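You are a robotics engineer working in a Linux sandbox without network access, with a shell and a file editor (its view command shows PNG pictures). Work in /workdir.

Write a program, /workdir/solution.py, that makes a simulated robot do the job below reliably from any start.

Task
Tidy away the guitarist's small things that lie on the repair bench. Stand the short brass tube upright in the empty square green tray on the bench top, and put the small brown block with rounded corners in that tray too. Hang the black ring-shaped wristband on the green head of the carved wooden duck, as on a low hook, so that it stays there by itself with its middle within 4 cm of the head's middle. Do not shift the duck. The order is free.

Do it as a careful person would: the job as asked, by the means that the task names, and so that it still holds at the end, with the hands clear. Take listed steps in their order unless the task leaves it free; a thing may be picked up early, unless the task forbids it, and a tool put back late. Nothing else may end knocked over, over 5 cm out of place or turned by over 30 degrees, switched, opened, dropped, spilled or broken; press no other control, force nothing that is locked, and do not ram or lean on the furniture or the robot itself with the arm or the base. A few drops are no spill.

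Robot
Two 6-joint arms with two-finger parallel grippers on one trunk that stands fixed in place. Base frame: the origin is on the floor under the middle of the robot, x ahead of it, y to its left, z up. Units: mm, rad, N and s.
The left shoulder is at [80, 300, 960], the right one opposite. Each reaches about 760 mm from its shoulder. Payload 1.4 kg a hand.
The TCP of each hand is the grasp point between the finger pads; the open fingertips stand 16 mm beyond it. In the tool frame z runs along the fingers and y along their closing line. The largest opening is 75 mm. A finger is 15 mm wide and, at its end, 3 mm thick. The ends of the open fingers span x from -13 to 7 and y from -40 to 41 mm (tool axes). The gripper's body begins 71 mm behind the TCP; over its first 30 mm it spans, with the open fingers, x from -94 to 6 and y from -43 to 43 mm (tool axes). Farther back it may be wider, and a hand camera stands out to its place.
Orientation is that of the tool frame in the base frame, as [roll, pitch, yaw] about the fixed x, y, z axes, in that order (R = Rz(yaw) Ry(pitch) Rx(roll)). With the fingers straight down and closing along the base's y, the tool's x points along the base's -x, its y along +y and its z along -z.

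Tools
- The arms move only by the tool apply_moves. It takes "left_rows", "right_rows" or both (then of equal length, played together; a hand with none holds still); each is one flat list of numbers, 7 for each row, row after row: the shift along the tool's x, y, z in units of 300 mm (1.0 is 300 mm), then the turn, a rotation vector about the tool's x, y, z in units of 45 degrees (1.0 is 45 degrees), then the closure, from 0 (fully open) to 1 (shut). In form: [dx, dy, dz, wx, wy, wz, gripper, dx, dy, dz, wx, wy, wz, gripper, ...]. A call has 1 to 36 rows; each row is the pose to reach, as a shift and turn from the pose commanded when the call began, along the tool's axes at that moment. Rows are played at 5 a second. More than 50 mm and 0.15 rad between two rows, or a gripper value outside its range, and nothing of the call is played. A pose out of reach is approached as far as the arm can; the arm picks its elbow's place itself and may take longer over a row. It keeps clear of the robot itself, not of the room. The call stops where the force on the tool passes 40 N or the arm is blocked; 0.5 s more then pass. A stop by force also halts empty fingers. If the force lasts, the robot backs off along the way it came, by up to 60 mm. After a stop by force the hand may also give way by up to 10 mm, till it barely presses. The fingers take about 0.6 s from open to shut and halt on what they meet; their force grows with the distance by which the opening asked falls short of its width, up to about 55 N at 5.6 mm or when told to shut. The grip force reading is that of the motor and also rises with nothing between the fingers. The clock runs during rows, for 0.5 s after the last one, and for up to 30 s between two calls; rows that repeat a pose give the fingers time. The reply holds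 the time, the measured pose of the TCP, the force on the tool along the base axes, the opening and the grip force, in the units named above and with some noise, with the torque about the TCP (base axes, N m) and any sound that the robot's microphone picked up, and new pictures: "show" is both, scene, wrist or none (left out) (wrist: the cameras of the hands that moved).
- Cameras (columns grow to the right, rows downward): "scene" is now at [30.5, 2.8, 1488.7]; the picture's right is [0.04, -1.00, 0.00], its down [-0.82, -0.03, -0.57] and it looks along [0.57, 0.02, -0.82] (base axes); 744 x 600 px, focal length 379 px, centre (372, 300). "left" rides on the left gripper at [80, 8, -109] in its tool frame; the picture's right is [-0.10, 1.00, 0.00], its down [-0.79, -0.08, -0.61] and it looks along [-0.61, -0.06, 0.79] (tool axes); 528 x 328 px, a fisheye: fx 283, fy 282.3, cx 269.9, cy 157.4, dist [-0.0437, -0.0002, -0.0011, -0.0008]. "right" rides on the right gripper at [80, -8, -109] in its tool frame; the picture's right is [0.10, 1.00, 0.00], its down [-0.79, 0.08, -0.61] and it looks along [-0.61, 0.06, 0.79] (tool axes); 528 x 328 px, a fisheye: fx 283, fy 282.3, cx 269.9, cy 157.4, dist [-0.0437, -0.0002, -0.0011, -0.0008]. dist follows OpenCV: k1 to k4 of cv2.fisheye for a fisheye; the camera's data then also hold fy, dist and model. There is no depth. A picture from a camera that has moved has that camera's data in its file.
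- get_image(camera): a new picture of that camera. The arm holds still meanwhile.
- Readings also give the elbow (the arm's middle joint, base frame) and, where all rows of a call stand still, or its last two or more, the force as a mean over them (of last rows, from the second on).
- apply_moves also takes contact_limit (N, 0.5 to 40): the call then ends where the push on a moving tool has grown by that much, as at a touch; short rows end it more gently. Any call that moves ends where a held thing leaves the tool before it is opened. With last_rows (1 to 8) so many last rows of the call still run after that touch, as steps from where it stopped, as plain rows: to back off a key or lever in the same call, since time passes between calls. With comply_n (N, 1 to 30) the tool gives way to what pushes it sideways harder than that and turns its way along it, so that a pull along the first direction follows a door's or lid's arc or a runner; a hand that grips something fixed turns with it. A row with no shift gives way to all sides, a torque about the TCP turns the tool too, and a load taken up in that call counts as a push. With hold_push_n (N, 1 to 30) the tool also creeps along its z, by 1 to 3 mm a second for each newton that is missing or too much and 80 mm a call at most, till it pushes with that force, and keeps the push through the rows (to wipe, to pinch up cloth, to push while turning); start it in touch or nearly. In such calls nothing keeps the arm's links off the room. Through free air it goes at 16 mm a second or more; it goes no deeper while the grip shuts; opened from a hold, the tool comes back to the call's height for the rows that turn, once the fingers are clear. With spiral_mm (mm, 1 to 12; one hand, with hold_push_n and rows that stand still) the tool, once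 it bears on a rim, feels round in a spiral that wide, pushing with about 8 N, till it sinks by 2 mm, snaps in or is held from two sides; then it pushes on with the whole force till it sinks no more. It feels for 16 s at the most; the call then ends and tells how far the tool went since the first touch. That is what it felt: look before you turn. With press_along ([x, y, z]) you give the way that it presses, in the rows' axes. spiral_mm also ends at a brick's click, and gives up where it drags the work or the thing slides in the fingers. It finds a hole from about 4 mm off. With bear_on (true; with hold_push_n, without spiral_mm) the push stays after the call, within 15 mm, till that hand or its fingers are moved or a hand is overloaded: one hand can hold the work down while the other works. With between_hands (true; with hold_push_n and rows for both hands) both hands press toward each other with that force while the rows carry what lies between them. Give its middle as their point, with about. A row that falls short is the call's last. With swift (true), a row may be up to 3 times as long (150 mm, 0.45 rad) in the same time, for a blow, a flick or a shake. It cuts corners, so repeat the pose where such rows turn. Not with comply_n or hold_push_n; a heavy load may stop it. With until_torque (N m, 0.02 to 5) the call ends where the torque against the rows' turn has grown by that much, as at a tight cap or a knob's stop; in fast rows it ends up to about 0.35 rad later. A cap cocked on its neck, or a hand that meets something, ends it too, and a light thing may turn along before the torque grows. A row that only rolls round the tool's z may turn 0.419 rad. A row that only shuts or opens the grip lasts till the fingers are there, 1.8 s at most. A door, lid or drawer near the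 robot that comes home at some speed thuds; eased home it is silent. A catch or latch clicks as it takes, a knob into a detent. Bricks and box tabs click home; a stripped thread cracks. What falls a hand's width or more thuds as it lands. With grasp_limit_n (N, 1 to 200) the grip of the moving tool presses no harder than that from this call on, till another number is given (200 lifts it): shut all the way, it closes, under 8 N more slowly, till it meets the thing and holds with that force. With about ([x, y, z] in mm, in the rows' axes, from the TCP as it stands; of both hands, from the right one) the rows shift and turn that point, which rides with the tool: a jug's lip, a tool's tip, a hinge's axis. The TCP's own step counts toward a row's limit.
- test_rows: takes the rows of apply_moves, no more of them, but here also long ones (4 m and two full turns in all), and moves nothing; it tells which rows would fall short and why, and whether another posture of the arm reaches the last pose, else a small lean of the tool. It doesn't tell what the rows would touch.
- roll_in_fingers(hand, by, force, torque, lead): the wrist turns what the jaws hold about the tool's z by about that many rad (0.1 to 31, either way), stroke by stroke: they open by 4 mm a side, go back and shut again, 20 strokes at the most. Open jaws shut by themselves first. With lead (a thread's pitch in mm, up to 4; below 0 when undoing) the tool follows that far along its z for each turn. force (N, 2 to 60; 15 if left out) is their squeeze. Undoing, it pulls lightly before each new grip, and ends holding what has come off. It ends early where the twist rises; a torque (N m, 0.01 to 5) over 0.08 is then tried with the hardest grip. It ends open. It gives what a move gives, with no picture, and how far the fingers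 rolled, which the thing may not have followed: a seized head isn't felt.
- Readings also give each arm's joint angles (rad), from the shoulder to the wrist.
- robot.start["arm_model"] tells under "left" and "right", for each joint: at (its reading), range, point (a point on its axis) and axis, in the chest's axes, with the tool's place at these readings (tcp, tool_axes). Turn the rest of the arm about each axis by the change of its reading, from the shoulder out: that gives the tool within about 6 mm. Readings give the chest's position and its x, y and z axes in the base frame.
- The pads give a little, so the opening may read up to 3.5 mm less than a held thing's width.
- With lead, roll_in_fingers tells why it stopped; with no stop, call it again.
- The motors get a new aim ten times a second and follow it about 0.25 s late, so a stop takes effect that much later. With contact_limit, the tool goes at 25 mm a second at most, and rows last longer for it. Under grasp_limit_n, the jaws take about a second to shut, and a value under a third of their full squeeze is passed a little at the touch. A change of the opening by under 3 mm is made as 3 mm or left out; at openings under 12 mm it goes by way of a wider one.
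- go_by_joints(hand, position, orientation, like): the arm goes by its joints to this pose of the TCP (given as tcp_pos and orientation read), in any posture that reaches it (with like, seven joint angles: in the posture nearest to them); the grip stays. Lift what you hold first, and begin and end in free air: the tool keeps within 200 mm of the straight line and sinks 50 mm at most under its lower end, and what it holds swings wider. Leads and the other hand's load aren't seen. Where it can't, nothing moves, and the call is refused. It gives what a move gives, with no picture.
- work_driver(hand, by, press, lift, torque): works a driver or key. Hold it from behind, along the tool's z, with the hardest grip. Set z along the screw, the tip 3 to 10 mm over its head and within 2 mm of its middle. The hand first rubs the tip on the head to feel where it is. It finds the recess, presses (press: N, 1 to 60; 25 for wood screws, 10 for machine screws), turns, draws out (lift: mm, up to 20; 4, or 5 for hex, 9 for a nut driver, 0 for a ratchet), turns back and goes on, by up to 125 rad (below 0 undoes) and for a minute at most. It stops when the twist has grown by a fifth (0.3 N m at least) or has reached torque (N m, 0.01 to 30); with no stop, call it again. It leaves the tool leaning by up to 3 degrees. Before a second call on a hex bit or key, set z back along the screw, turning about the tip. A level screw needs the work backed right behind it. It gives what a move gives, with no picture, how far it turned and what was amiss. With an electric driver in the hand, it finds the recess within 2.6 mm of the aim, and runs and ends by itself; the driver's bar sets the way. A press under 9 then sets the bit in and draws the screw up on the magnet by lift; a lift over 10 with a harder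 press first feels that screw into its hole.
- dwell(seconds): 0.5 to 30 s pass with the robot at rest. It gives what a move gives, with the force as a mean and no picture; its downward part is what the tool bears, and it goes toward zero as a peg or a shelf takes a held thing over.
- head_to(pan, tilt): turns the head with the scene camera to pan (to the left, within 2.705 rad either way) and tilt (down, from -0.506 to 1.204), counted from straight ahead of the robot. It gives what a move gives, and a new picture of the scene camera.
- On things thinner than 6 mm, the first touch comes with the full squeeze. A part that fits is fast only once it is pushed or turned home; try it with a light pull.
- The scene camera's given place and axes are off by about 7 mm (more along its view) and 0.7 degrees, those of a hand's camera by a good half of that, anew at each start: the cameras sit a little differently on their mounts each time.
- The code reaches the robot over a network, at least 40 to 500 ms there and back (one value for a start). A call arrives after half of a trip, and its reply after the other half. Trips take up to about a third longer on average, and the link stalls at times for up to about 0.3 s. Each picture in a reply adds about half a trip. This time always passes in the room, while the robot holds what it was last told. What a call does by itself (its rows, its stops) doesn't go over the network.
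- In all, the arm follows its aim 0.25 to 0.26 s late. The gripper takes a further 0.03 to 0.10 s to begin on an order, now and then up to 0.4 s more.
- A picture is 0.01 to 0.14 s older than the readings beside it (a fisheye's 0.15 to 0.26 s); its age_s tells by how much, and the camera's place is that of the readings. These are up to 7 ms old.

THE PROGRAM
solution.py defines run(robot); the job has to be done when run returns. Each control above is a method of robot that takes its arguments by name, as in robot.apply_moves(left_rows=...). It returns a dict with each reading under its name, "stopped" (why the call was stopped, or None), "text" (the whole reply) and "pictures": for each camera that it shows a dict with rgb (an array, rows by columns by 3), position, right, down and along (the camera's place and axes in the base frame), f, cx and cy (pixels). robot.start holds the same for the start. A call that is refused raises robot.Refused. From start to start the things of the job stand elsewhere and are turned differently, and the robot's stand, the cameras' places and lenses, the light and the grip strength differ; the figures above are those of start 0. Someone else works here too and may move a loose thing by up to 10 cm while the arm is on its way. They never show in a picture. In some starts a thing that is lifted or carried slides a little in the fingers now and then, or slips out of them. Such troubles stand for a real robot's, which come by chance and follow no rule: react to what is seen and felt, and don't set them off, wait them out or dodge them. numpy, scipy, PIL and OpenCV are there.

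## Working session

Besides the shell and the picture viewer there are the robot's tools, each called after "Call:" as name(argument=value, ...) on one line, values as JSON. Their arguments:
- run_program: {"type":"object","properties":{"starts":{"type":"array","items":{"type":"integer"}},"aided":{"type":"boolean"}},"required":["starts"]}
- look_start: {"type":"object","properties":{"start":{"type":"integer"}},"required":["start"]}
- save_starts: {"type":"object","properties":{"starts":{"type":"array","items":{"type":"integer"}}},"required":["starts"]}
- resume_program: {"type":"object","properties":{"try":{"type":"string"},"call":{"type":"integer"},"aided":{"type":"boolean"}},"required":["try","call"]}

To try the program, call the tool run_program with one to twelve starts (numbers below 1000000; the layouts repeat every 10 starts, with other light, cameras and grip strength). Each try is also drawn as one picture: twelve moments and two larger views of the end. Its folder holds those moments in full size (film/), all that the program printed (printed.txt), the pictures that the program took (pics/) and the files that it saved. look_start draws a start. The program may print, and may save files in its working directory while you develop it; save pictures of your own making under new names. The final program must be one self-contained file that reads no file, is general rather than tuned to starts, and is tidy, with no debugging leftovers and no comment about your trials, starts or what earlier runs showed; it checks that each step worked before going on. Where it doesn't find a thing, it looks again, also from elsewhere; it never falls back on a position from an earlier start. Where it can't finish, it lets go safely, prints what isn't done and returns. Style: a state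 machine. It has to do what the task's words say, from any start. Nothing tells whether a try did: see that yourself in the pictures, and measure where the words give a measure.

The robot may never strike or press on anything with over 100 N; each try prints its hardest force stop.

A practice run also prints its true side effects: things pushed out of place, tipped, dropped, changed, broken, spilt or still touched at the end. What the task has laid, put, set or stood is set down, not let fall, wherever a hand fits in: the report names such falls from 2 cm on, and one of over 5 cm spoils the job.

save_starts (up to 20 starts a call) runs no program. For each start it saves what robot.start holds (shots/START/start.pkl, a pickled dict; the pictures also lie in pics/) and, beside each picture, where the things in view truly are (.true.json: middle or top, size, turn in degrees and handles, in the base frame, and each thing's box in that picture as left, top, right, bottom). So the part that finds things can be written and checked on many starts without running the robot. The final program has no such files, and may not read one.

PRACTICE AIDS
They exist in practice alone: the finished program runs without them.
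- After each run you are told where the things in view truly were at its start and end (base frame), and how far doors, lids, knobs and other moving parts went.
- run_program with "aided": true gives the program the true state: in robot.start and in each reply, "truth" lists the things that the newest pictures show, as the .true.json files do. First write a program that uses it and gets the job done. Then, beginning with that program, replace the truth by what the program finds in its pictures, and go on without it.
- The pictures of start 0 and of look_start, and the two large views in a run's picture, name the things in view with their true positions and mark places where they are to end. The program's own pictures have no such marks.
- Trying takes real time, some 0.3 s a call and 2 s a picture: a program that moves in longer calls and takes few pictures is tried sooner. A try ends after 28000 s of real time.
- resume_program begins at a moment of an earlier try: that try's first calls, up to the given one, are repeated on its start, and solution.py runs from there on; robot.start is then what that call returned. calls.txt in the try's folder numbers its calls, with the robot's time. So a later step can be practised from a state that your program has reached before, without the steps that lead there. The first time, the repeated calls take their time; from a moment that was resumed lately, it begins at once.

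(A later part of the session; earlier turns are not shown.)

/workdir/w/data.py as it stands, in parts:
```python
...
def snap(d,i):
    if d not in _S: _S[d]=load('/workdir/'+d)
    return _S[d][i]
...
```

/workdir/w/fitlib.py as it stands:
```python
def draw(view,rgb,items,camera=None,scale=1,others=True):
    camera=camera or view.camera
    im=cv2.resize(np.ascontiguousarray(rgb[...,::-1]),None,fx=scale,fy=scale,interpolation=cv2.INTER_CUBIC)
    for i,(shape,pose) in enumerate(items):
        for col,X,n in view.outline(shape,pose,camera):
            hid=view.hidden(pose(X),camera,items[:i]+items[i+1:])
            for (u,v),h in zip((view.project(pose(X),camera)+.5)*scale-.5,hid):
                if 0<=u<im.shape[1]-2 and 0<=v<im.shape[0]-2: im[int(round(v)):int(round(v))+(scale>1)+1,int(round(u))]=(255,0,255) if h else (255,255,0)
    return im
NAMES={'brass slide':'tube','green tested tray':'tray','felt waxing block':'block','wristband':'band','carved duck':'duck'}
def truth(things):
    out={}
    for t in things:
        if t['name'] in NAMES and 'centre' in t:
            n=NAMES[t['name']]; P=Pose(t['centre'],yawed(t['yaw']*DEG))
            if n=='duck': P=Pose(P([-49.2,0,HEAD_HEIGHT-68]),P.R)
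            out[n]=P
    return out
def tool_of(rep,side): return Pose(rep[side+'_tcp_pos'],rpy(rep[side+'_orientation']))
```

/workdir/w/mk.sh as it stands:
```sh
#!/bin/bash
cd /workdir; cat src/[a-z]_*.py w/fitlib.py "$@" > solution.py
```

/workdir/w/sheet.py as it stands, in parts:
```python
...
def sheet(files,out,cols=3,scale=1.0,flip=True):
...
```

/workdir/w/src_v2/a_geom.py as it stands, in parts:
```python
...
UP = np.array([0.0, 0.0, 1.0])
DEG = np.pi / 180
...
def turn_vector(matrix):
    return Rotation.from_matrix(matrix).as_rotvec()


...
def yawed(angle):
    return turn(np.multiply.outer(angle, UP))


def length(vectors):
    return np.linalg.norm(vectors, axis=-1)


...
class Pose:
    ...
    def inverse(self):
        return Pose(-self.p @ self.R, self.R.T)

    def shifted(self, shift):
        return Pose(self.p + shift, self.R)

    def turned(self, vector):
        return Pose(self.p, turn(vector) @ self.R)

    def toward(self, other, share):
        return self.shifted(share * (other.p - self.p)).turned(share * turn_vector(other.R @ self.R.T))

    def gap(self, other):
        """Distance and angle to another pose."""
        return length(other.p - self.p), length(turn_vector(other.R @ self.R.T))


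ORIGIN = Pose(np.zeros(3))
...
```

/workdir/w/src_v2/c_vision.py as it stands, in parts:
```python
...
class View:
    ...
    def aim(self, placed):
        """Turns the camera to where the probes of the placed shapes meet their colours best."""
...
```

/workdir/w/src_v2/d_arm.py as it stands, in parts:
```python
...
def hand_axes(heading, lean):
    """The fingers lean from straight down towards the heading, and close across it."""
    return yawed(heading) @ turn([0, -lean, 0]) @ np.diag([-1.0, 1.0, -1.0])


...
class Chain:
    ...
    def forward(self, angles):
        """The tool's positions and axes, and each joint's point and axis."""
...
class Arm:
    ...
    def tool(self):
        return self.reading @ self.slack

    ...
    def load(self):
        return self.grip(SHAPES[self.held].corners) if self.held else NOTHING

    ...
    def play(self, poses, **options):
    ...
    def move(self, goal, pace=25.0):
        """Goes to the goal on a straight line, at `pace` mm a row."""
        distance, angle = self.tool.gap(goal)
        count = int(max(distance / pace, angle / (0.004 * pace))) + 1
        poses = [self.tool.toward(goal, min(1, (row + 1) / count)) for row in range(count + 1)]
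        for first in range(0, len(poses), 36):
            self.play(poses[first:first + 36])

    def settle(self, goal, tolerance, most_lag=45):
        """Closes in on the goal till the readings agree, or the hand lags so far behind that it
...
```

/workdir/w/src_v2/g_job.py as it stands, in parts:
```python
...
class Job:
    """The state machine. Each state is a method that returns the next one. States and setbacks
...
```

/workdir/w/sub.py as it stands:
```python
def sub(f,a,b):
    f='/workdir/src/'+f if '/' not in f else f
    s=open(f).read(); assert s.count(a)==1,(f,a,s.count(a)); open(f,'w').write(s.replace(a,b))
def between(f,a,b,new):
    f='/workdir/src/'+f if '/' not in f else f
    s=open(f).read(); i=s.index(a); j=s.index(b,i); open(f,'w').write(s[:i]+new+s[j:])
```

View /workdir/runs/014_start31/film.png

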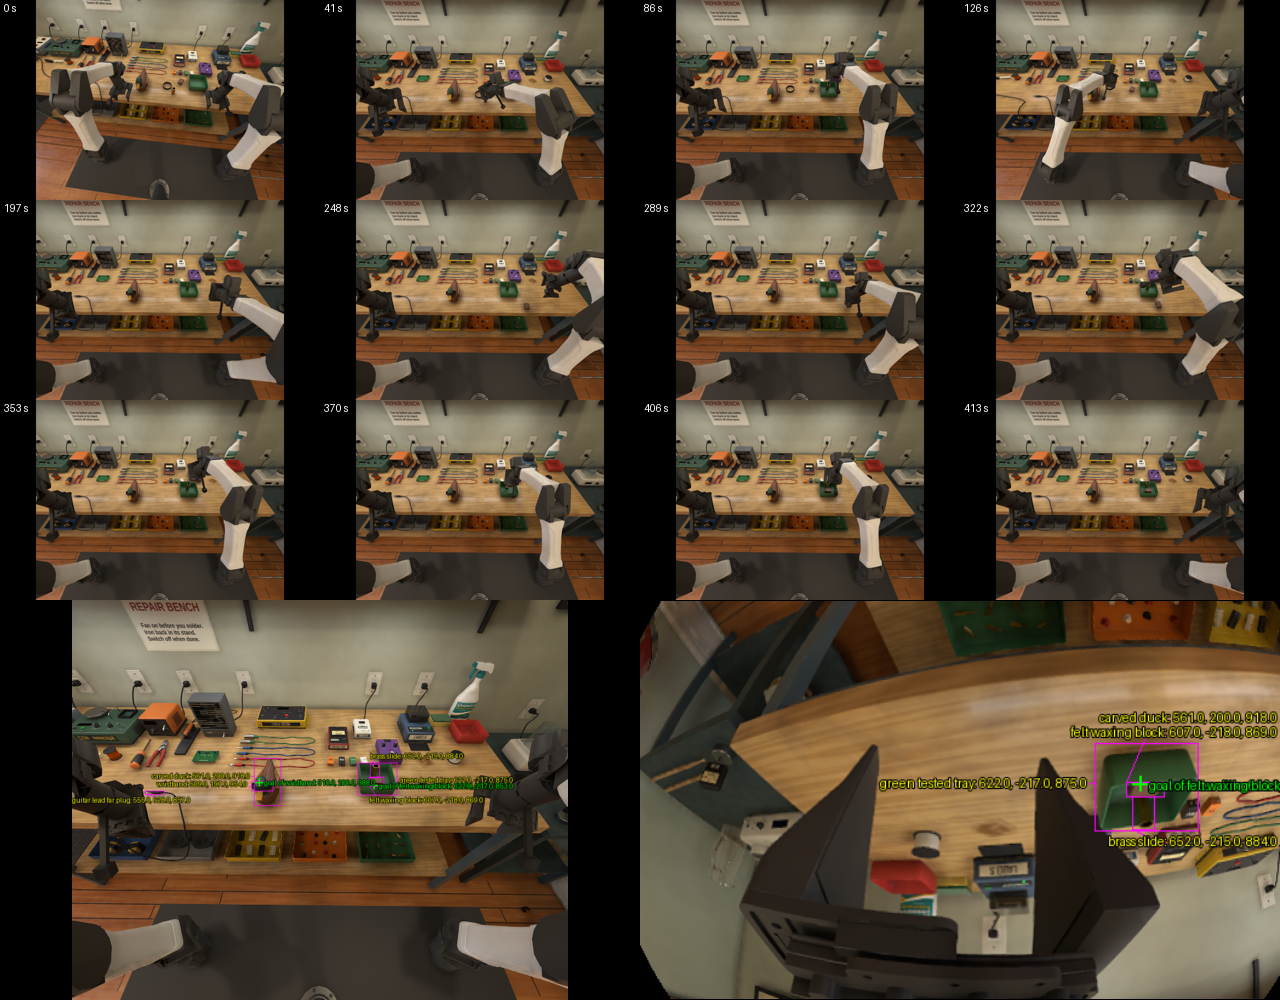

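```bash
cd /workdir && cat > w/tr.py <<'E'
# true positions over the looks: python3 w/tr.py RUN name...
import pickle,sys
N={'brass slide':'tube','green tested tray':'tray','felt waxing block':'block','wristband':'band','carved duck':'duck'}
S=pickle.load(open(sys.argv[1]+'/snap.pkl','rb')); last={}
for i,s in enumerate(S):
    for t in s['truth']:
        n=N.get(t['name'])
        if n in sys.argv[2:] and 'centre' in t:
            v=(t['centre'],t['yaw'],t['tilt'])
            if last.get(n)!=v: print(f"#{i} c{s['call']}",n,*v); last[n]=v
E
python3 w/tr.py runs/014_start31 duck tray; sed -n '/^8[2-9] /p;/^9[0-9] /p;/^10[0-3] /p;/^22[7-9] /p;/^23[0-4] /p' runs/014_start31/moves.txt; cut -c1-180 runs/014_start33/log.txt | grep -v watch
```

```text
#0 c6 duck [563.0, 200.0, 918.0] 0.0 0
#0 c6 tray [620.0, -220.0, 875.0] 0.0 0
#40 c103 duck [561.0, 200.0, 918.0] 0.0 0
#101 c233 tray [621.0, -220.0, 875.0] 0.0 0
#111 c267 tray [622.0, -217.0, 875.0] 0.0 0
82 128 l 5 cmd [-22.2   9.6  97.3] at [632.0, 62.2, 992.5] F [2.6, -2.3, -1.7] w 5.3
83 130 l 8 cmd [-102.4   69.3  101.3] at [521.8, 168.5, 1032.6] F [-3.8, 0.9, -4.6] w 5.3
84 131 l 2 cmd [ -0.7   2.4 -17.5] at [520.0, 171.4, 1028.0] F [-0.5, -0.2, 1.8] w 5.3
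85 132 l 2 cmd [  1.3  -0.6 -13. ] at [521.4, 171.7, 1013.7] F [-1.4, -0.4, 0.1] w 5.3
86 133 l 1 cmd [ 0. -0.  0.] at [521.4, 171.7, 1013.6] F [-0.9, 0.3, 0.2] w 5.3
87 134 l 2 cmd [-0.1  0.3 -8.1] at [522.3, 172.2, 999.3] F [-5.4, 1.1, -2.8] w 5.3
88 135 l 2 cmd [-0.9  0.  -1.8] at [523.6, 172.9, 995.2] F [5.1, -1.4, 2.0] w 5.3
89 136 l 2 cmd [-2.2 -0.7  2.3] at [520.9, 172.8, 996.2] F [6.6, -2.7, 1.9] w 5.3
90 137 l 2 cmd [ 0.5 -0.6  1.3] at [521.0, 172.6, 996.6] F [3.7, -1.2, 1.3] w 5.3
91 138 l 1 cmd [ 0. -0.  0.] at [520.9, 172.6, 996.6] F [3.8, -0.9, 0.3] w 5.3
92 139 l 2 cmd [-2.9 -1.  -8.8] at [518.0, 172.4, 989.6] F [5.8, -2.3, 2.6] w 5.3
93 140 l 3 cmd [-2.6 -1.7 -9.3] at [516.1, 172.2, 980.4] F [6.7, -0.8, 2.4] w 5.3
94 141 l 2 cmd [-0.7 -1.5 -0.1] at [516.0, 171.1, 979.6] F [5.6, -1.3, 2.1] w 5.3
95 142 l 1 cmd [ 0. -0.  0.] at [516.0, 171.1, 979.6] F [5.8, -1.8, 1.8] w 5.3
96 144 l 2 cmd [-2.4 -0.4 -5.7] at [515.3, 171.3, 975.6] F [5.8, -0.9, 1.1] w 5.3
97 145 l 3 cmd [-5. -1. -9.] at [512.2, 169.1, 969.2] F [4.0, 0.2, 0.7] w 5.3
98 146 l 2 cmd [-1.9  1.1 -2.6] at [511.6, 169.5, 967.0] F [5.4, 0.0, 1.7] w 5.3
99 147 l 2 cmd [-1.3  0.7 -0.4] at [509.9, 170.1, 966.7] F [-1.7, 0.6, -2.6] w 5.3
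100 148 l 5 cmd [-0. -0.  0.] at [508.1, 170.3, 966.4] F [-0.9, 1.0, -0.9] w 13.3
101 150 l 3 cmd [12.2  2.3 31.8] at [514.1, 170.8, 1001.5] F [-5.3, 0.7, -2.4] w 13.3
102 150 l 2 cmd [ 6.3  1.7 -3.4] at [521.7, 171.4, 997.1] F [-1.8, 0.5, -1.0] w 13.3
103 151 l 1 cmd [ 0. -0.  0.] at [521.7, 171.5, 997.1] F [-2.8, 0.5, 0.2] w 13.3
227 357 r 1 cmd [ 0. -0.  0.] at [615.0, -224.6, 975.4] F [-2.1, -0.8, -0.5] w 49.6
228 358 r 3 cmd [ -6.7   4.7 -36.2] at [614.8, -219.2, 938.9] F [6.0, 0.9, 2.9] w 49.6
229 359 r 1 cmd [ 0. -0.  0.] at [613.3, -219.4, 936.2] F [6.0, 0.4, 2.4] w 49.6
230 361 r 7 cmd [  3.8  -1.  -50.3] at [627.4, -217.5, 921.5] F [3.7, 0.2, 8.5] w 49.6
231 363 r 5 cmd [-12.9  -2.8 -36.4] at [627.7, -218.3, 919.5] F [-2.7, 0.2, 13.8] w 49.6
234 368 r 3 cmd [-0.6 -0.2 55.7] at [621.8, -220.0, 920.9] F [9.0, 2.4, 3.6] w 49.6
    0 SURVEY c0
    9     search tray 0.79/1.0 [ 605.9 -168.1  875. ] up[0. 0. 1.]
    9     search duck 0.74/1.0 [502.3 241.2 965.3] up[0. 0. 1.]
    9     search band 0.60/1.0 [566.2  55.9 857. ] up[0. 0. 1.]
    9     search block 0.87/1.0 [ 437.5 -112.6  865. ] up[0. 0. 1.]
    9     search tube 0.74/1.0 [628.7 -66.5 880. ] up[0. 0. 1.]
    9   scene#0 c5  tray:0.86/1.0 duck:0.77/1.0 band:0.61/1.0 block:0.88/1.0 tube:0.74/1.0  2.5s
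    9 CHOOSE c5
    9   plan block right block risk 0.09 open 65 at [ 438.  -114.3  867.6] lean 40 head -2 4.6s  
    9 APPROACH c5
   21   look#1 c8 d[-1.7 -0.4 -0. ] 0.2 tray:0.90/0.9 duck:0.67/1.0 band:0.81/0.7 block:0.94/1.0 tube:0.79/1.0  0.3s
   21   overlook right 25 True slack [19.6 -7.2 -2.5] [0.3 5.8 4.5] mount [  80.9   -6.1 -111. ]
   21 CHOOSE c8
   21   plan block right block risk 0.09 open 65 at [ 435.5 -114.3  868. ] lean 36 head -3 4.9s  
   21 APPROACH c8
   32   look#2 c11 d[ 4.6 -3.9 -4.3] 3.5 tray:0.87/0.7 duck:0.54/0.4 band:0.90/1.0 tube:0.76/1.0  block@[ 436.9 -114.4  865. ] e[-10.1  -2.4   0. ] 0.1s
   35   look#4 c14 d[ 1.8 -1.4 -0. ] 0.5 tray:0.85/0.8 band:0.89/1.0 block:0.71/1.0 tube:0.74/1.0  block@[ 434.6 -113.6  865. ] e[-12.4  -1.6   0. ] 0.1s
   39   look#6 c17 d[0.5 0.1 0.3] 0.3 tray:0.80/0.6 band:0.86/1.0 block:0.61/1.0 tube:0.62/1.0  block@[ 435.2 -113.8  865. ] e[-11.8  -1.8   0. ] 0.1s
   43   look#8 c20 d[ 0.4 -0.2 -0.7] 0.1 tray:0.74/0.3 band:0.83/1.0 block:0.69/1.0 tube:0.62/0.7  block@[ 435.7 -113.4  865. ] e[-11.3  -1.4   0. ] 0.1s
   43 GRASP c20
   46 LIFT c21
   49     grip [1.4 0.  2.8] SAME q0.49/0.8 w34.4 at [ 436.  -114.3  896. ] tilt0 ([447.0, -112.0, 895.0], 0)
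   49   look#10 c24 d[-0.6  0.1 -0.5] 0.1 tray:0.81/0.5 band:0.87/1.0  0.1s
   49 CARRY c24
   54     grip [1.4 0.  2.8] SAME q0.49/0.8 w34.4 at [ 626.3 -172.2  988.8] tilt6 ([634.0, -163.0, 984.0], 10)
   54   look#12 c27 d[-4.9  3.1 -0.4] 1.5 tray:0.84/0.4 band:0.58/0.2 tube:0.79/0.7  tray@[ 611.1 -175.5  875. ] e[-8.9 -5.5  0. ] 0.1s
   56     grip [1.4 0.  2.8] SAME q0.46/0.8 w34.4 at [ 628.5 -175.3  942.4] tilt0 ([639.0, -170.0, 938.0], 4)
   56   look#14 c29 d[-1.  -0.  -2.5] 0.5 tray:0.87/0.4 tube:0.78/0.8  tray@[ 613.1 -174.5  875. ] e[-6.9 -4.5  0. ] 0.1s
   66     grip [1.4 0.  2.8] SAME q0.67/0.6 w34.4 at [ 631.2 -174.9  882.1] tilt0 ([645.0, -172.0, 881.0], 4)
   66   look#16 c37 d[ 0.8 -1.  -0.3] 0.2 tray:0.79/0.5 tube:0.32/0.4  tray@[ 608.1 -173.3  875. ] e[-11.9  -3.3   0. ] 0.1s
   71     grip [1.4 0.  2.8] SAME q0.68/0.5 w34.4 at [ 624.2 -173.2  880.7] tilt0 ([637.0, -170.0, 879.0], 3)
   71   look#18 c42 d[ 0.4 -0.4 -1. ] 0.1 tray:0.74/0.6 tube:0.40/0.4  tray@[ 607.7 -172.3  875. ] e[-12.3  -2.3   0. ] 0.1s
   76   plan block right tray risk 0.37 open 44 at [ 626.9 -174.3  871.1] lean 36 head -3 1.2s err [-2.5  2.1  2.6]
   76 RELEASE c46
   80   look#20 c49 d[-1.8  0.7  1.2] 0.1 tray:0.91/0.5 tube:0.78/0.8 block:0.92/0.8  block@[ 627.5 -173.7  868. ] e[-10.5  -3.7  -1. ] 0.1s
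   80 CHOOSE c49
   80   plan tube right tube risk 0.32 open 39 at [635.5 -67.1 892. ] lean 48 head 7 1.5s  
   80 APPROACH c49
   89   look#22 c54 d[0. 0. 0.] 0.0   tube@[635.5 -67.1 880. ] e[-9.5 -2.1  0. ] 0.1s
   92   look#24 c57 d[ 1.4  1.6 -0.8] 1.3 tray:0.79/0.4 band:0.87/0.7 tube:0.75/0.8 block:0.88/0.5  tube@[634.  -67.4 880. ] e[-11.   -2.4   0. ] 0.1s
   99   look#26 c63 d[-1.5  0.1  0.9] 0.6 tray:0.62/0.4 band:0.86/0.7 tube:0.57/1.0 block:0.84/0.7  tube@[633.  -67.3 880. ] e[-12.   -2.3   0. ] 0.1s
  104   look#28 c67 d[-0.3 -1.2  0.3] 0.3 tray:0.39/0.4 band:0.86/0.5 tube:0.76/1.0  tube@[631.6 -66.8 880. ] e[-13.4  -1.8   0. ] 0.1s
  104 GRASP c67
  106 LIFT c68
  109     grip [10.8  0.5  6.6] d[0.4 0.5 0.1] [0.4 2.  0.5] q0.74/0.7 w22.7 at [630.5 -69.9 907.1] tilt3 ([643.0, -68.0, 907.0], 0)
  109   look#30 c71 d[ 0.5  0.3 -0.5] 0.1 tray:0.61/0.4 band:0.86/0.6 block:0.83/0.7  0.1s
  109 CARRY c71
  115     grip [11.   0.2  6.4] d[ 0.2 -0.3 -0.2] [ 0.3 -0.1  0.5] q0.74/0.7 w22.7 at [ 580.2 -174.3  957.6] tilt0 ([593.0, -167.0, 960.0], 3)
  115   look#32 c76 d[-0.2  1.9  0.1] 1.2 tray:0.92/0.4 band:0.85/0.4 block:0.92/0.6  tray@[ 609.2 -173.8  875. ] e[-10.8  -3.8   0. ] 0.1s
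  120     grip [11.   0.2  6.4] SAME q0.48/0.2 w22.7 at [ 579.6 -173.   894.7] tilt0 ([592.0, -171.0, 895.0], 2)
  120   look#34 c79 d[ 0.8  0.2 -0.5] 0.1 tray:0.67/0.9 band:0.77/0.2  tray@[ 607.1 -172.5  875. ] e[-12.9  -2.5   0. ] 0.1s
  125     grip [11.   0.2  6.4] SAME q0.52/0.2 w22.5 at [ 577.  -172.3  895.6] tilt0 ([588.0, -170.0, 895.0], 2)
  125   look#36 c84 d[ 0.2  0.2 -0.9] 0.2 tray:0.67/0.9 band:0.81/0.3  tray@[ 607.6 -171.9  875. ] e[-12.4  -1.9   0. ] 0.1s
  128   plan tube right tray risk 0.37 open 43 at [ 582.8 -173.6  895.5] lean 50 head -1 1.0s err [-2.9  1.9  3.1]
  128 RELEASE c86
  133   look#38 c90 d[-0.4 -0.4  0.7] 0.3 tray:0.91/0.5 band:0.85/0.4 block:0.29/0.2 tube:0.82/0.6  tube@[ 578.7 -172.8  883. ] e[-12.3  -1.8  -1. ] 0.1s
  133 CHOOSE c90
  133   plan band left band risk 0.32 open 34 at [565.4  25.8 867.2] lean 44 head 5 2.5s  
  133 APPROACH c90
  146   look#40 c95 d[-0.7  0.6 -0.7] 0.2 tray:0.91/0.7 duck:0.63/1.0 band:0.87/1.0  0.3s
  146   overlook left 25 True slack [ 9.5 -4.8 -5.4] [-0.5 -0.4  2. ] mount [  75.7    6.  -105. ]
  146 CHOOSE c95
  146   plan band left band risk 0.31 open 34 at [566.3  25.1 867.2] lean 44 head 5 2.4s  
  146 APPROACH c95
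  155   look#41 c98 d[-0.1 -0.7  1.7] 0.8 tray:0.59/0.3  band@[569.4  57.9 857. ] e[-10.6  -2.1   0. ] 0.1s
  158   look#43 c100 d[-3.5  4.4  0.4] 0.5 tray:0.88/0.8 band:0.91/1.0 block:0.56/0.3 tube:0.51/0.4  band@[569.3  57.3 857. ] e[-10.7  -2.7   0. ] 0.1s
  162   look#45 c103 d[-0.   0.  -0.1] 0.1 tray:0.85/0.6 band:0.90/1.0 tube:0.59/0.2  band@[569.1  57.4 857. ] e[-10.9  -2.6   0. ] 0.1s
  165   look#47 c106 d[ 0.4 -0.1 -0.2] 0.1 tray:0.75/0.6 band:0.90/0.8 tube:0.40/0.2  band@[569.2  56.7 857. ] e[-10.8  -3.3   0. ] 0.1s
  165 GRASP c106
  169 LIFT c107
  172     grip [ 2.3 31.  11.8] d[-1.4 -1.5  1.8] [-0.3 -0.3  0.4] q0.85/0.9 w3.8 at [572.9  56.1 888.6] tilt1 ([583.0, 58.0, 888.0], 0)
  172   look#49 c110 d[-0.4  0.3 -0.5] 0.1 tray:0.88/0.6 tube:0.57/0.2  0.1s
  172 CARRY c110
  178     grip [ 2.5 30.7 12. ] d[ 0.2 -0.3  0.2] [-0.1 -1.1  0.3] q0.82/0.9 w2.3 at [ 519.   245.2 1008.9] tilt19 ([531.0, 246.0, 1007.0], 19)
  178   look#51 c114 d[ 1.5 -0.9 -0.4] 0.3 tray:0.89/0.8 duck:0.64/0.4 block:0.75/0.6 tube:0.74/0.7  duck@[503.1 249.  965.3] e[-10.7  -1.    0. ] 0.1s
  181     grip [ 2.7 30.6 11.8] d[ 0.2 -0.1 -0.3] [0.1 0.  0.1] q0.79/0.9 w2.3 at [514.  246.7 993.1] tilt20 ([524.0, 248.0, 991.0], 20)
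  181   look#53 c117 d[ 0.1  0.1 -0.1] 0.1 tray:0.88/0.8 duck:0.56/0.5 block:0.75/0.5 tube:0.70/0.7  duck@[503.2 249.8 965.3] e[-10.6  -0.2   0. ] 0.1s
  185     grip [ 2.4 30.8 12.5] d[-0.2  0.2  0.7] [ 0.2 -0.3  0. ] q0.66/0.7 w2.3 at [509.1 246.9 975.6] tilt20 ([519.0, 248.0, 973.0], 20)
  185   look#55 c120 d[ 0.1  0.1 -1.2] 0.2 tray:0.87/0.7 duck:0.53/0.6 block:0.69/0.5 tube:0.63/0.4  duck@[502.5 248.6 965.3] e[-11.3  -1.4   0. ] 0.1s
  188   plan band left duck risk 0.60 open 13 at [499.1 215.3 973.4] lean 24 head -0 1.0s err [ 1.  -0.5 -0.9]
  188 RELEASE c123
  194   look#57 c127 d[-0.1 -0.3  0.8] 0.1 tray:0.89/0.8 duck:0.76/0.5 block:0.75/0.5 tube:0.67/0.7 band:0.68/0.7  band@[500.7 248.3 954. ] e[-10.3  -0.7   1. ] 0.1s
  194 CHOOSE c127
  194 SURVEY c127
  200   scene#59 c131  tray:0.89/1.0 duck:0.75/0.8 block:0.72/0.7 tube:0.68/0.8 band:0.62/0.7  0.3s
  200 CHOOSE c131
  200 END effort 26 {'block': True, 'tube': True, 'band': True} [('tray', [620.0, -170.0, 875.0], 0), ('duck', [563.0, 250.0, 918.0], 0), ('band', [511.0, 249.0, 953.0], 30), ('blo
```

```bash
cd /workdir && ls runs/014_start33 | head; head -c 900 runs/014_start33/calls.txt; cat w/kin.py | head -40; python3 - <<'E'
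import pickle
s=pickle.load(open('/workdir/shots/0/start.pkl','rb'))
m=s['arm_model']['right']
for k,v in m.items(): print(k,v)
print([k for k in s.keys()])
E
```

```text
calls.txt
film
film.png
log.txt
moves.txt
pics
printed.txt
snap.pkl
solution.py
1 2.0 s apply_moves
2 4.0 s apply_moves
3 6.0 s apply_moves
4 7.5 s apply_moves
5 8.6 s head_to
6 17.4 s apply_moves
7 20.4 s apply_moves
8 21.1 s apply_moves
9 28.6 s apply_moves
10 30.8 s apply_moves
11 31.5 s apply_moves
12 33.4 s apply_moves
13 34.4 s apply_moves
14 35.1 s apply_moves
15 37.2 s apply_moves
16 38.6 s apply_moves
17 39.3 s apply_moves
18 40.8 s apply_moves
19 42.0 s apply_moves
20 42.7 s apply_moves
21 45.8 s apply_moves
22 47.0 s apply_moves
23 47.9 s apply_moves
24 48.7 s apply_moves
25 50.6 s apply_moves
26 53.2 s apply_moves
27 53.9 s apply_moves
28 55.5 s apply_moves
29 56.3 s apply_moves
30 58.5 s apply_moves
31 59.7 s apply_moves
32 60.6 s apply_moves
33 61.7 s apply_moves
34 62.7 s apply_moves
35 63.9 s apply_moves
36 64.8 s apply_moves
37 65.7 s apply_moves
38 67.1 s apply_moves
39 68.5 s apply_moves
40 69.7 s apply_moves
41 70.6 s apply_moves
42 71.4 s apply_import numpy as np
from scipy.spatial.transform import Rotation as Rot
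def rot(v): return Rot.from_rotvec(v).as_matrix()
def rpy(o): return Rot.from_euler('xyz',o).as_matrix()
def hand_axes(heading,lean,roll=0.0):
    """Fingers lean from straight down towards the heading; roll is about the fingers."""
    return rot([0,0,heading])@rot([0,-lean,0])@np.diag([-1.,1,-1])@rot([0,0,roll])
class Kin:
    def __init__(s,start,side):
        m=start['arm_model'][side]; idx=[0,1,3,4,5,6]
        s.c=np.array(start['chest position']); 
        s.at=np.array(m['at'])[idx]; s.rng=np.array(m['range'])[idx]
        s.pt=np.array(m['point'])[idx]+s.c; s.ax=np.array(m['axis'])[idx]; s.ax/=np.linalg.norm(s.ax,axis=1)[:,None]
        s.tcp=np.array(m['tcp'])+s.c; s.R0=Rot.from_matrix(np.array(m['tool_axes']).T).as_matrix()
    def fk(s,q):
        R=np.eye(3);t=np.zeros(3);P=[];A=[]
        for i in range(6):
            P.append(R@s.pt[i]+t);A.append(R@s.ax[i])
            Q=rot(s.ax[i]*(q[i]-s.at[i])); t=t+R@(s.pt[i]-Q@s.pt[i]); R=R@Q
        return R@s.tcp+t,R@s.R0,np.array(P),np.array(A)
    def ik(s,p,R,q=None):
        q=s.at.copy() if q is None else q.copy()
        for it in range(60):
            pp,RR,P,A=s.fk(q)
            e=np.r_[(p-pp)/200,Rot.from_matrix(R@RR.T).as_rotvec()]
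            if np.abs(e).max()<1e-4: break
            J=np.vstack([np.cross(A,pp-P).T/200,A.T])
            dq=J.T@np.linalg.solve(J@J.T+1e-3*np.eye(6),e)
            q=np.clip(q+dq*min(1,0.4/np.abs(dq).max()),s.rng[:,0],s.rng[:,1])
        return q,np.linalg.norm(e)*200
at [-0.00419, 0.46583, 0.0, 1.62804, 1.0383, 1.56521, -0.00436]
range [[-2.58309, 3.01942], [-1.53589, 2.05949], [0.0, 0.0], [0.03491, 3.05433], [-1.53589, 1.53589], [0.03491, 3.10669], [-2.05949, 2.05949]]
point [[60.0, -300.0, -40.9], [80.0, -300.1, 0.0], [80.0, -300.1, 0.0], [198.6, -300.6, 235.9], [440.8, -301.6, 165.5], [481.0, -301.8, 91.9], [441.8, -301.4, 56.2]]
axis [[0.0, 0.0, 1.0], [0.0042, 1.0, 0.0], [0.0, 0.0, 0.0], [0.0042, 1.0, 0.0], [0.0042, 1.0, 0.0], [-0.9999, 0.0042, -0.0095], [0.0096, 0.0056, -0.9999]]
slides [False, False, False, False, False, False, False]
tcp [399.1, -300.7, -75.2]
tool_axes [[-1.0, -0.0001, -0.0096], [-0.0002, 1.0, 0.0056], [0.0096, 0.0056, -0.9999]]
['stopped', 'text', 'time_s', 'left_tcp_pos', 'left_orientation', 'left_ft_force', 'left_torque', 'left_grip_width', 'left_finger_force', 'left_joint angles', 'left_elbow', 'right_tcp_pos', 'right_orientation', 'right_ft_force', 'right_torque', 'right_grip_width', 'right_finger_force', 'right_joint angles', 'right_elbow', 'chest position', 'chest axes', 'head pan, tilt', 'pictures', 'arm_model']
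```

```bash
cd /workdir
cat > w/x5.py <<'E'
import pickle
def run(robot):
    job=Job(robot); rng=np.random.default_rng(1); out=[]
    for arm in job.arms:
        arm.move(arm.tool.shifted(170*UP))
        for x,y,head,lean in ((600,230,7,40),(470,100,30,30),(600,20,20,46)):
            goal=Pose([x,arm.outward*y,1075],hand_axes(-arm.outward*head*DEG,lean*DEG)); arm.move(goal); arm.settle(goal,7)
            off=np.zeros(6)
            for k in range(45):
                size=rng.choice([.004,.012,.03]); d=rng.normal(0,size,6)-.2*off*(size/.02); d=np.clip(d,-.06,.06); off+=d
                q=arm.angles; p,R,_,_=arm.chain.forward(np.array([q,q+d])); step=Pose(p[0],R[0]).inverse()@Pose(p[1],R[1])
                n=int(rng.choice([1,3,6])); n=max(n,int(max(length(step.p)/40,length(turn_vector(step.R))/.12))+1); hold=int(rng.choice([1,1,3]))
                arm.play([arm.tool@ORIGIN.toward(step,min(1,(i+1)/n)) for i in range(n+hold)])
                q1=arm.angles; r1=arm.reading; arm.play([arm.tool])
                out.append((arm.side,(x,y),d,n,hold,q,q1,arm.angles,r1.p,arm.reading.p))
        job.arm=arm; arm.move(Pose([300,arm.outward*400,1075],hand_axes(0,.4)))
    pickle.dump(out,open('x5.pkl','wb'))
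E
w/mk.sh w/x5.py
```

```text
(no output)
```

Call:
run_program(starts=[30,32], aided=true)

```text
start 30: the program crashed; ended at 128 s after 97 calls; force stops 0; side effects: none; picture: runs/015_start30/film.png
truly, at the start (base frame, mm): brass slide middle [654.0, -57.0, 880.0], turned -162.0 degrees; green tested tray top [620.0, -270.0, 853.0], turned 0.0 degrees; felt waxing block middle [452.0, -204.0, 865.0], turned 136.0 degrees; wristband middle [580.0, -40.0, 857.0], turned 0.0 degrees; carved duck middle [563.0, 150.0, 918.0], turned 0.0 degrees; green tested tray middle [620.0, -270.0, 875.0], turned 0.0 degrees; red instrument lead plug middle [710.0, 298.0, 857.0], turned 0.0 degrees; guitar lead far plug middle [555.0, 578.0, 857.0], turned -1.0 degrees; rechargeable battery middle [734.0, -236.0, 859.0], turned 99.0 degrees; fuzz pedal foot button middle [748.0, -350.0, 897.0], slid to -0.0 (shut 0.0, open 3.0); red instrument lead far plug middle [750.0, 288.0, 857.0], turned 0.0 degrees; rechargeable battery middle [734.0, -188.0, 859.0], turned 94.0 degrees; nine volt battery middle [734.0, -140.0, 859.0], turned 89.0 degrees; red instrument lead middle [730.0, 124.0, 854.0]; blue instrument lead plug middle [785.0, 298.0, 857.0], turned 0.0 degrees; fuzz pedal middle [790.0, -350.0, 870.0], turned -90.0 degrees
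truly, at the end (base frame, mm): brass slide middle [654.0, -57.0, 880.0], turned -162.0 degrees; green tested tray top [620.0, -270.0, 853.0], turned 0.0 degrees; felt waxing block middle [452.0, -204.0, 865.0], turned 136.0 degrees; wristband middle [580.0, -40.0, 857.0], turned 0.0 degrees; carved duck middle [563.0, 150.0, 918.0], turned 0.0 degrees; green tested tray middle [620.0, -270.0, 875.0], turned 0.0 degrees; nine volt battery middle [734.0, -93.0, 859.0], turned 84.0 degrees; red instrument lead plug middle [710.0, 298.0, 857.0], turned 0.0 degrees; nine volt battery middle [734.0, -140.0, 859.0], turned 89.0 degrees; guitar lead far plug middle [555.0, 578.0, 857.0], turned -1.0 degrees; rechargeable battery middle [734.0, -188.0, 859.0], turned 94.0 degrees; rechargeable battery middle [734.0, -236.0, 859.0], turned 99.0 degrees; red instrument lead far plug middle [750.0, 288.0, 857.0], turned 0.0 degrees; red instrument lead middle [730.0, 124.0, 854.0]; blue instrument lead plug middle [785.0, 298.0, 857.0], turned 0.0 degrees; battery tester test button middle [850.0, -155.0, 889.0], slid to -0.0 (shut 0.0, open 3.0)
truly, parts that move: fuzz pedal foot button slides from 0 (shut) to 3 (open) mm: -0 at the start, -0 to -0 on the way, -0 at the end; fuzz pedal fuzz knob turns from 0 (shut) to 270 (open) degrees: 135 at the start, 135 to 135 on the way, 135 at the end; fuzz pedal level knob turns from 0 (shut) to 270 (open) degrees: 135 at the start, 135 to 135 on the way, 135 at the end; battery tester test button slides from 0 (shut) to 3 (open) mm: -0 at the start, -0 to -0 on the way, -0 at the end
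Traceback (most recent call last):
  File "solution.py", line 1239, in run
    goal=Pose([x,arm.outward*y,1075],hand_axes(-arm.outward*head*DEG,lean*DEG)); arm.move(goal); arm.settle(goal,7)
                                                                                                 ~~~~~~~~~~^^^^^^^^
  File "solution.py", line 613, in settle
    self.move(aim, 10 if far else 4 * tolerance)
    ~~~~~~~~~^^^^^^^^^^^^^^^^^^^^^^^^^^^^^^^^^^^
  File "solution.py", line 600, in move
    self.play(poses[first:first + 36])
    ~~~~~~~~~^^^^^^^^^^^^^^^^^^^^^^^^^
  File "solution.py", line 591, in play
    raise Trouble(f"the {self.side} hand was stopped: {reply['stopped']}")
<run_path>.Trouble: the right hand was stopped: stopped in row 3 (right hand): the arm was blocked; the commanded pose is now the measured one

start 32: the program ran to its end; ended at 688 s after 558 calls; force stops 0; side effects: none; picture: runs/015_start32/film.png
truly, at the start (base frame, mm): brass slide middle [654.0, -26.0, 880.0], turned -165.0 degrees; green tested tray top [620.0, -220.0, 853.0], turned 0.0 degrees; felt waxing block middle [444.0, -71.0, 865.0], turned 57.0 degrees; wristband middle [580.0, 10.0, 857.0], turned 0.0 degrees; carved duck middle [563.0, 200.0, 918.0], turned 0.0 degrees; green tested tray middle [620.0, -220.0, 875.0], turned 0.0 degrees; red instrument lead plug middle [710.0, 348.0, 857.0], turned 0.0 degrees; fuzz pedal foot button middle [748.0, -300.0, 897.0], slid to -0.0 (shut 0.0, open 3.0); red instrument lead far plug middle [750.0, 338.0, 857.0], turned 0.0 degrees; rechargeable battery middle [734.0, -186.0, 859.0], turned 99.0 degrees; red instrument lead middle [730.0, 174.0, 854.0]; guitar lead far plug middle [555.0, 628.0,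 857.0], turned -1.0 degrees; rechargeable battery middle [734.0, -138.0, 859.0], turned 94.0 degrees; blue instrument lead plug middle [785.0, 348.0, 857.0], turned 0.0 degrees; fuzz pedal middle [790.0, -300.0, 870.0], turned -90.0 degrees; nine volt battery middle [734.0, -90.0, 859.0], turned 89.0 degrees
truly, at the end (base frame, mm): brass slide middle [654.0, -26.0, 880.0], turned -165.0 degrees; green tested tray top [620.0, -220.0, 853.0], turned 0.0 degrees; felt waxing block middle [444.0, -71.0, 865.0], turned 57.0 degrees; wristband middle [580.0, 10.0, 857.0], turned 0.0 degrees; carved duck middle [563.0, 200.0, 918.0], turned 0.0 degrees; guitar lead far plug middle [555.0, 628.0, 857.0], turned -1.0 degrees; green tested tray middle [620.0, -220.0, 875.0], turned 0.0 degrees
truly, parts that move: fuzz pedal foot button slides from 0 (shut) to 3 (open) mm: -0 at the start, -0 to -0 on the way, -0 at the end; fuzz pedal fuzz knob turns from 0 (shut) to 270 (open) degrees: 135 at the start, 135 to 135 on the way, 135 at the end; fuzz pedal level knob turns from 0 (shut) to 270 (open) degrees: 135 at the start, 135 to 135 on the way, 135 at the end; battery tester test button slides from 0 (shut) to 3 (open) mm: -0 at the start, -0 to -0 on the way, -0 at the end
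```

```bash
cd /workdir && tail -5 runs/015_start30/calls.txt; cat > w/b1.py <<'E'
import pickle,numpy as np
np.set_printoptions(precision=1,suppress=True,linewidth=170)
D=pickle.load(open('/workdir/runs/015_start32/x5.pkl','rb'))
from PIL import Image,ImageDraw
keys=list(dict.fromkeys((d[0],d[1]) for d in D))
W,H=250,200; im=Image.new('RGB',(W*6,H*len(keys)),'white'); dr=ImageDraw.Draw(im)
for r,k in enumerate(keys):
    X=[d for d in D if (d[0],d[1])==k]
    cmd=np.cumsum([d[2] for d in X],0); q=np.array([d[7] for d in X])-X[0][5]; lag=(cmd-q)*1e3; dq=np.diff(np.r_[np.zeros((1,6)),q],axis=0)*1e3
    creep=np.array([d[7]-d[6] for d in X])*1e3
    print(k,'range',np.ptp(lag,axis=0),'creep',abs(creep).max(0),'q',X[0][5])
    for j in range(6):
        ox,oy=j*W+W/2,r*H+H/2; dr.rectangle([j*W,r*H,j*W+W,r*H+H],outline='grey'); dr.line([ox,r*H,ox,r*H+H],fill='#ccc')
        m=(lag[:,j].max()+lag[:,j].min())/2
        for g in (-20,-10,0,10,20): dr.line([j*W,oy-3*g,j*W+W,oy-3*g],fill='#ddd')
        for i,d in enumerate(X):
            x,y=ox+2*dq[i,j],oy-3*(lag[i,j]-m); dr.ellipse([x-2,y-2,x+2,y+2],fill={1:'red',3:'green',6:'blue'}.get(d[3],'orange'))
im.save('/workdir/w/sheet.png')
E
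python3 w/b1.py
```

```text
93 121.9 s apply_moves
94 123.0 s apply_moves
95 124.0 s apply_moves
96 126.5 s apply_moves
97 128.4 s apply_moves
('right', (600, 230)) range [ 11.6  89.7 168.8  90.7  21.2  16.1] creep [2. 3. 9. 2. 2. 2.] q [0.1 0.9 0.3 1.3 1.6 0. ]
('right', (470, 100)) range [12.8 33.3 45.9 26.2 18.9 19.1] creep [2. 2. 2. 2. 0. 0.] q [ 0.4  0.5  0.8  1.3  1.5 -0.1]
('right', (600, 20)) range [ 10.3  90.8 171.   87.5  17.6  14.7] creep [ 2.  6. 19.  7.  2.  2.] q [0.5 0.9 0.3 1.3 1.6 0. ]
('left', (600, 230)) range [ 14.8 109.4 179.6 104.1  19.8  17.2] creep [ 2.  7. 13. 11.  1.  2.] q [0.1 0.9 0.3 1.3 1.6 0. ]
('left', (470, 100)) range [14.9 33.4 31.1 20.9 23.  17.2] creep [2. 2. 1. 2. 2. 2.] q [ 0.4  0.5  0.8  1.3  1.5 -0.1]
('left', (600, 20)) range [ 17.2 119.1 211.4 119.1  20.8  14.4] creep [ 3. 15. 10. 11.  2.  2.] q [0.4 0.8 0.3 1.3 1.6 0. ]
```

View /workdir/w/sheet.png

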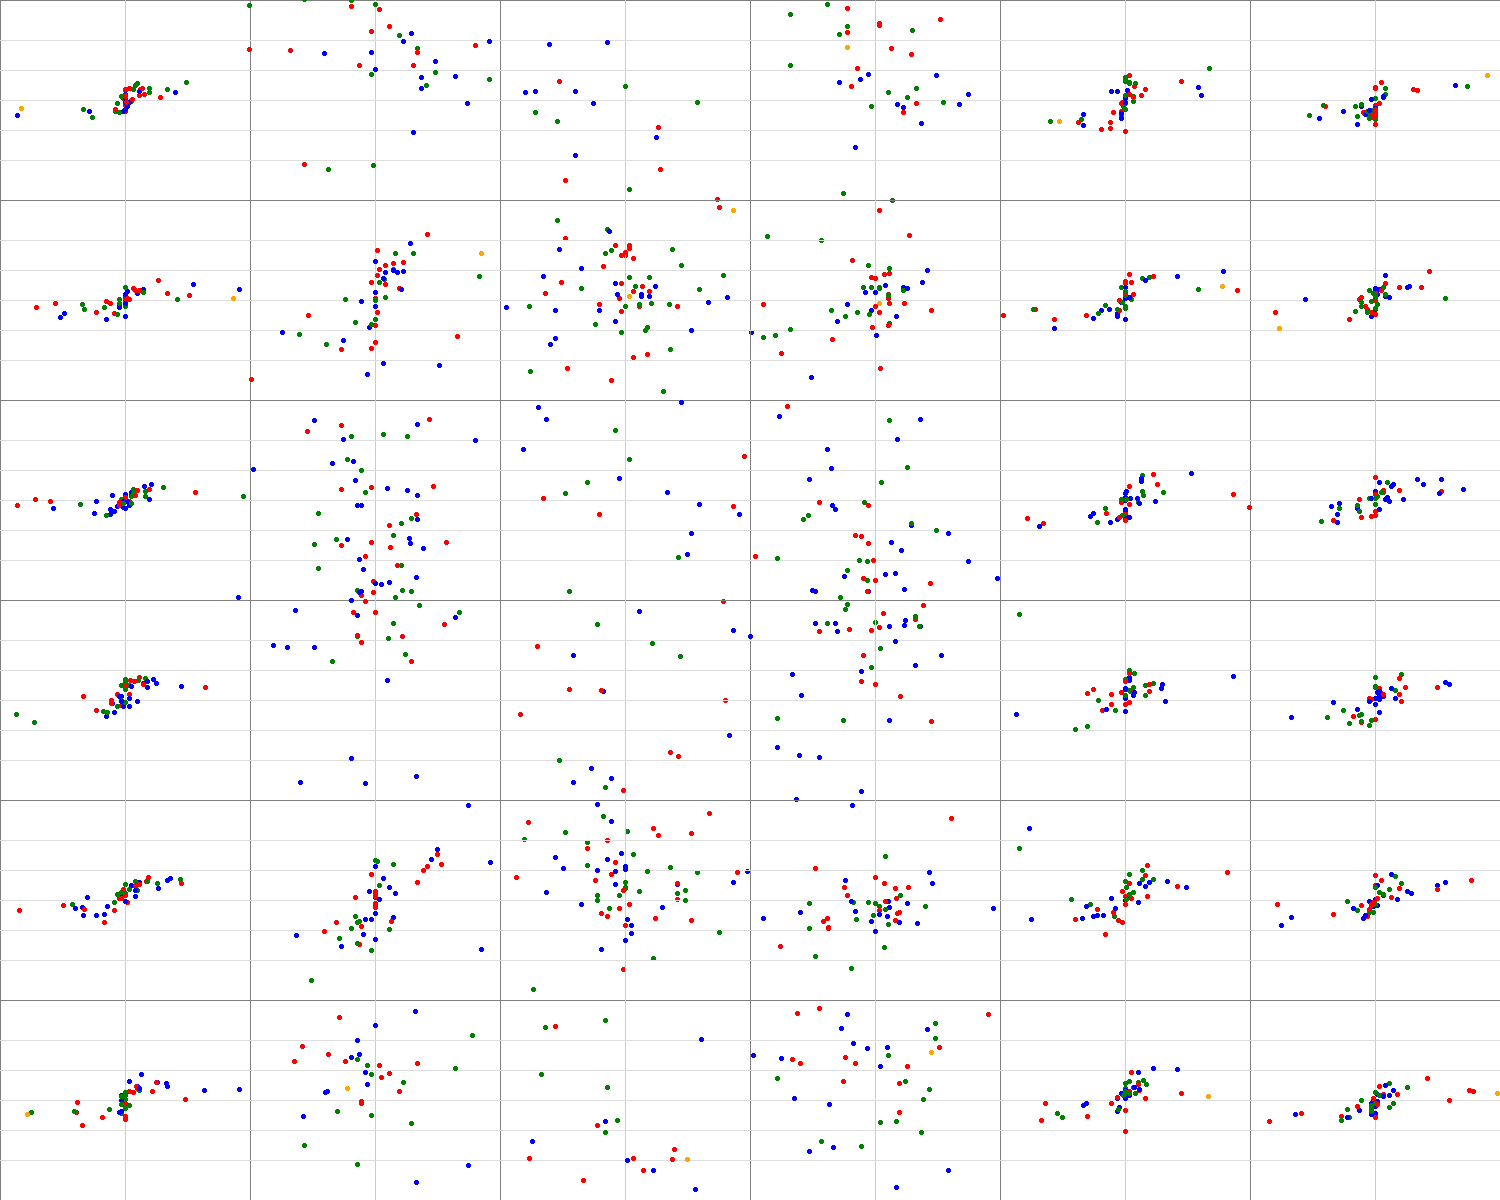

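View /workdir/runs/015_start30/film.png

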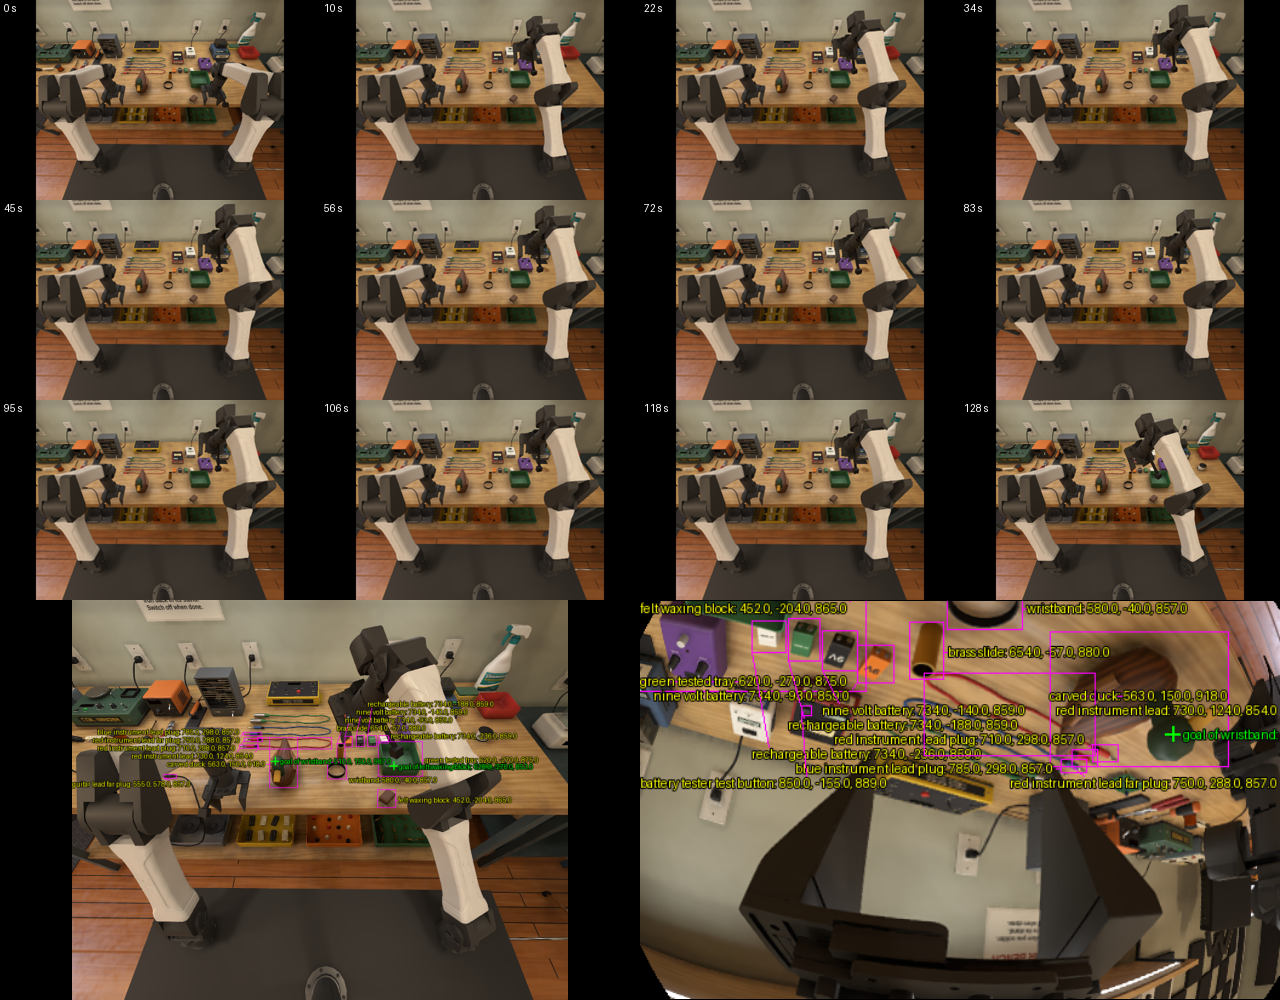

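```bash
cd /workdir && cat > w/x5.py <<'E'
import pickle
REC=[]
class Rec:
    def __init__(s,r): s._r=r; s.start=r.start; s.Refused=r.Refused
    def apply_moves(s,**kw):
        rep=s._r.apply_moves(**kw); REC.append((TAG[0],kw,{k:v for k,v in rep.items() if k not in('pictures','text','truth')})); return rep
TAG=['go']
def run(robot):
    job=Job(Rec(robot)); rng=np.random.default_rng(1)
    try:
      for arm in job.arms:
        arm.move(arm.tool.shifted(100*UP))
        for r,lean in ((560,40),(420,32),(610,48)):
            h=arm.outward*20*DEG; TAG[0]='go'
            goal=Pose((arm.chain.points[0]+r*yawed(h)[:,0])*[1,1,0]+930*UP,hand_axes(h,lean*DEG)); arm.move(goal); arm.settle(goal,7)
            TAG[0]=f'{r}'
            for k in range(50):
                size=rng.choice([2,6,18]); aim=arm.tool.toward(goal,size/30).shifted(rng.normal(0,size,3)*[.6,.6,1]).turned(rng.normal(0,.002*size,3))
                aim.p[2]=np.clip(aim.p[2],900,975)
                n=int(rng.choice([1,3,6])); n=max(n,int(arm.tool.gap(aim)[0]/25)+1,int(arm.tool.gap(aim)[1]/.1)+1); hold=int(rng.choice([1,1,3]))
                arm.play([arm.tool.toward(aim,min(1,(i+1)/n)) for i in range(n+hold)])
                if k%3==0: arm.play([arm.tool])
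        TAG[0]='go'; arm.move(Pose([330,arm.outward*400,1000],hand_axes(0,.4)))
    finally: pickle.dump(({k:v for k,v in robot.start.items() if k not in('pictures','truth')},REC),open('calls.pkl','wb'))
E
w/mk.sh w/x5.py
```

```text
(no output)
```

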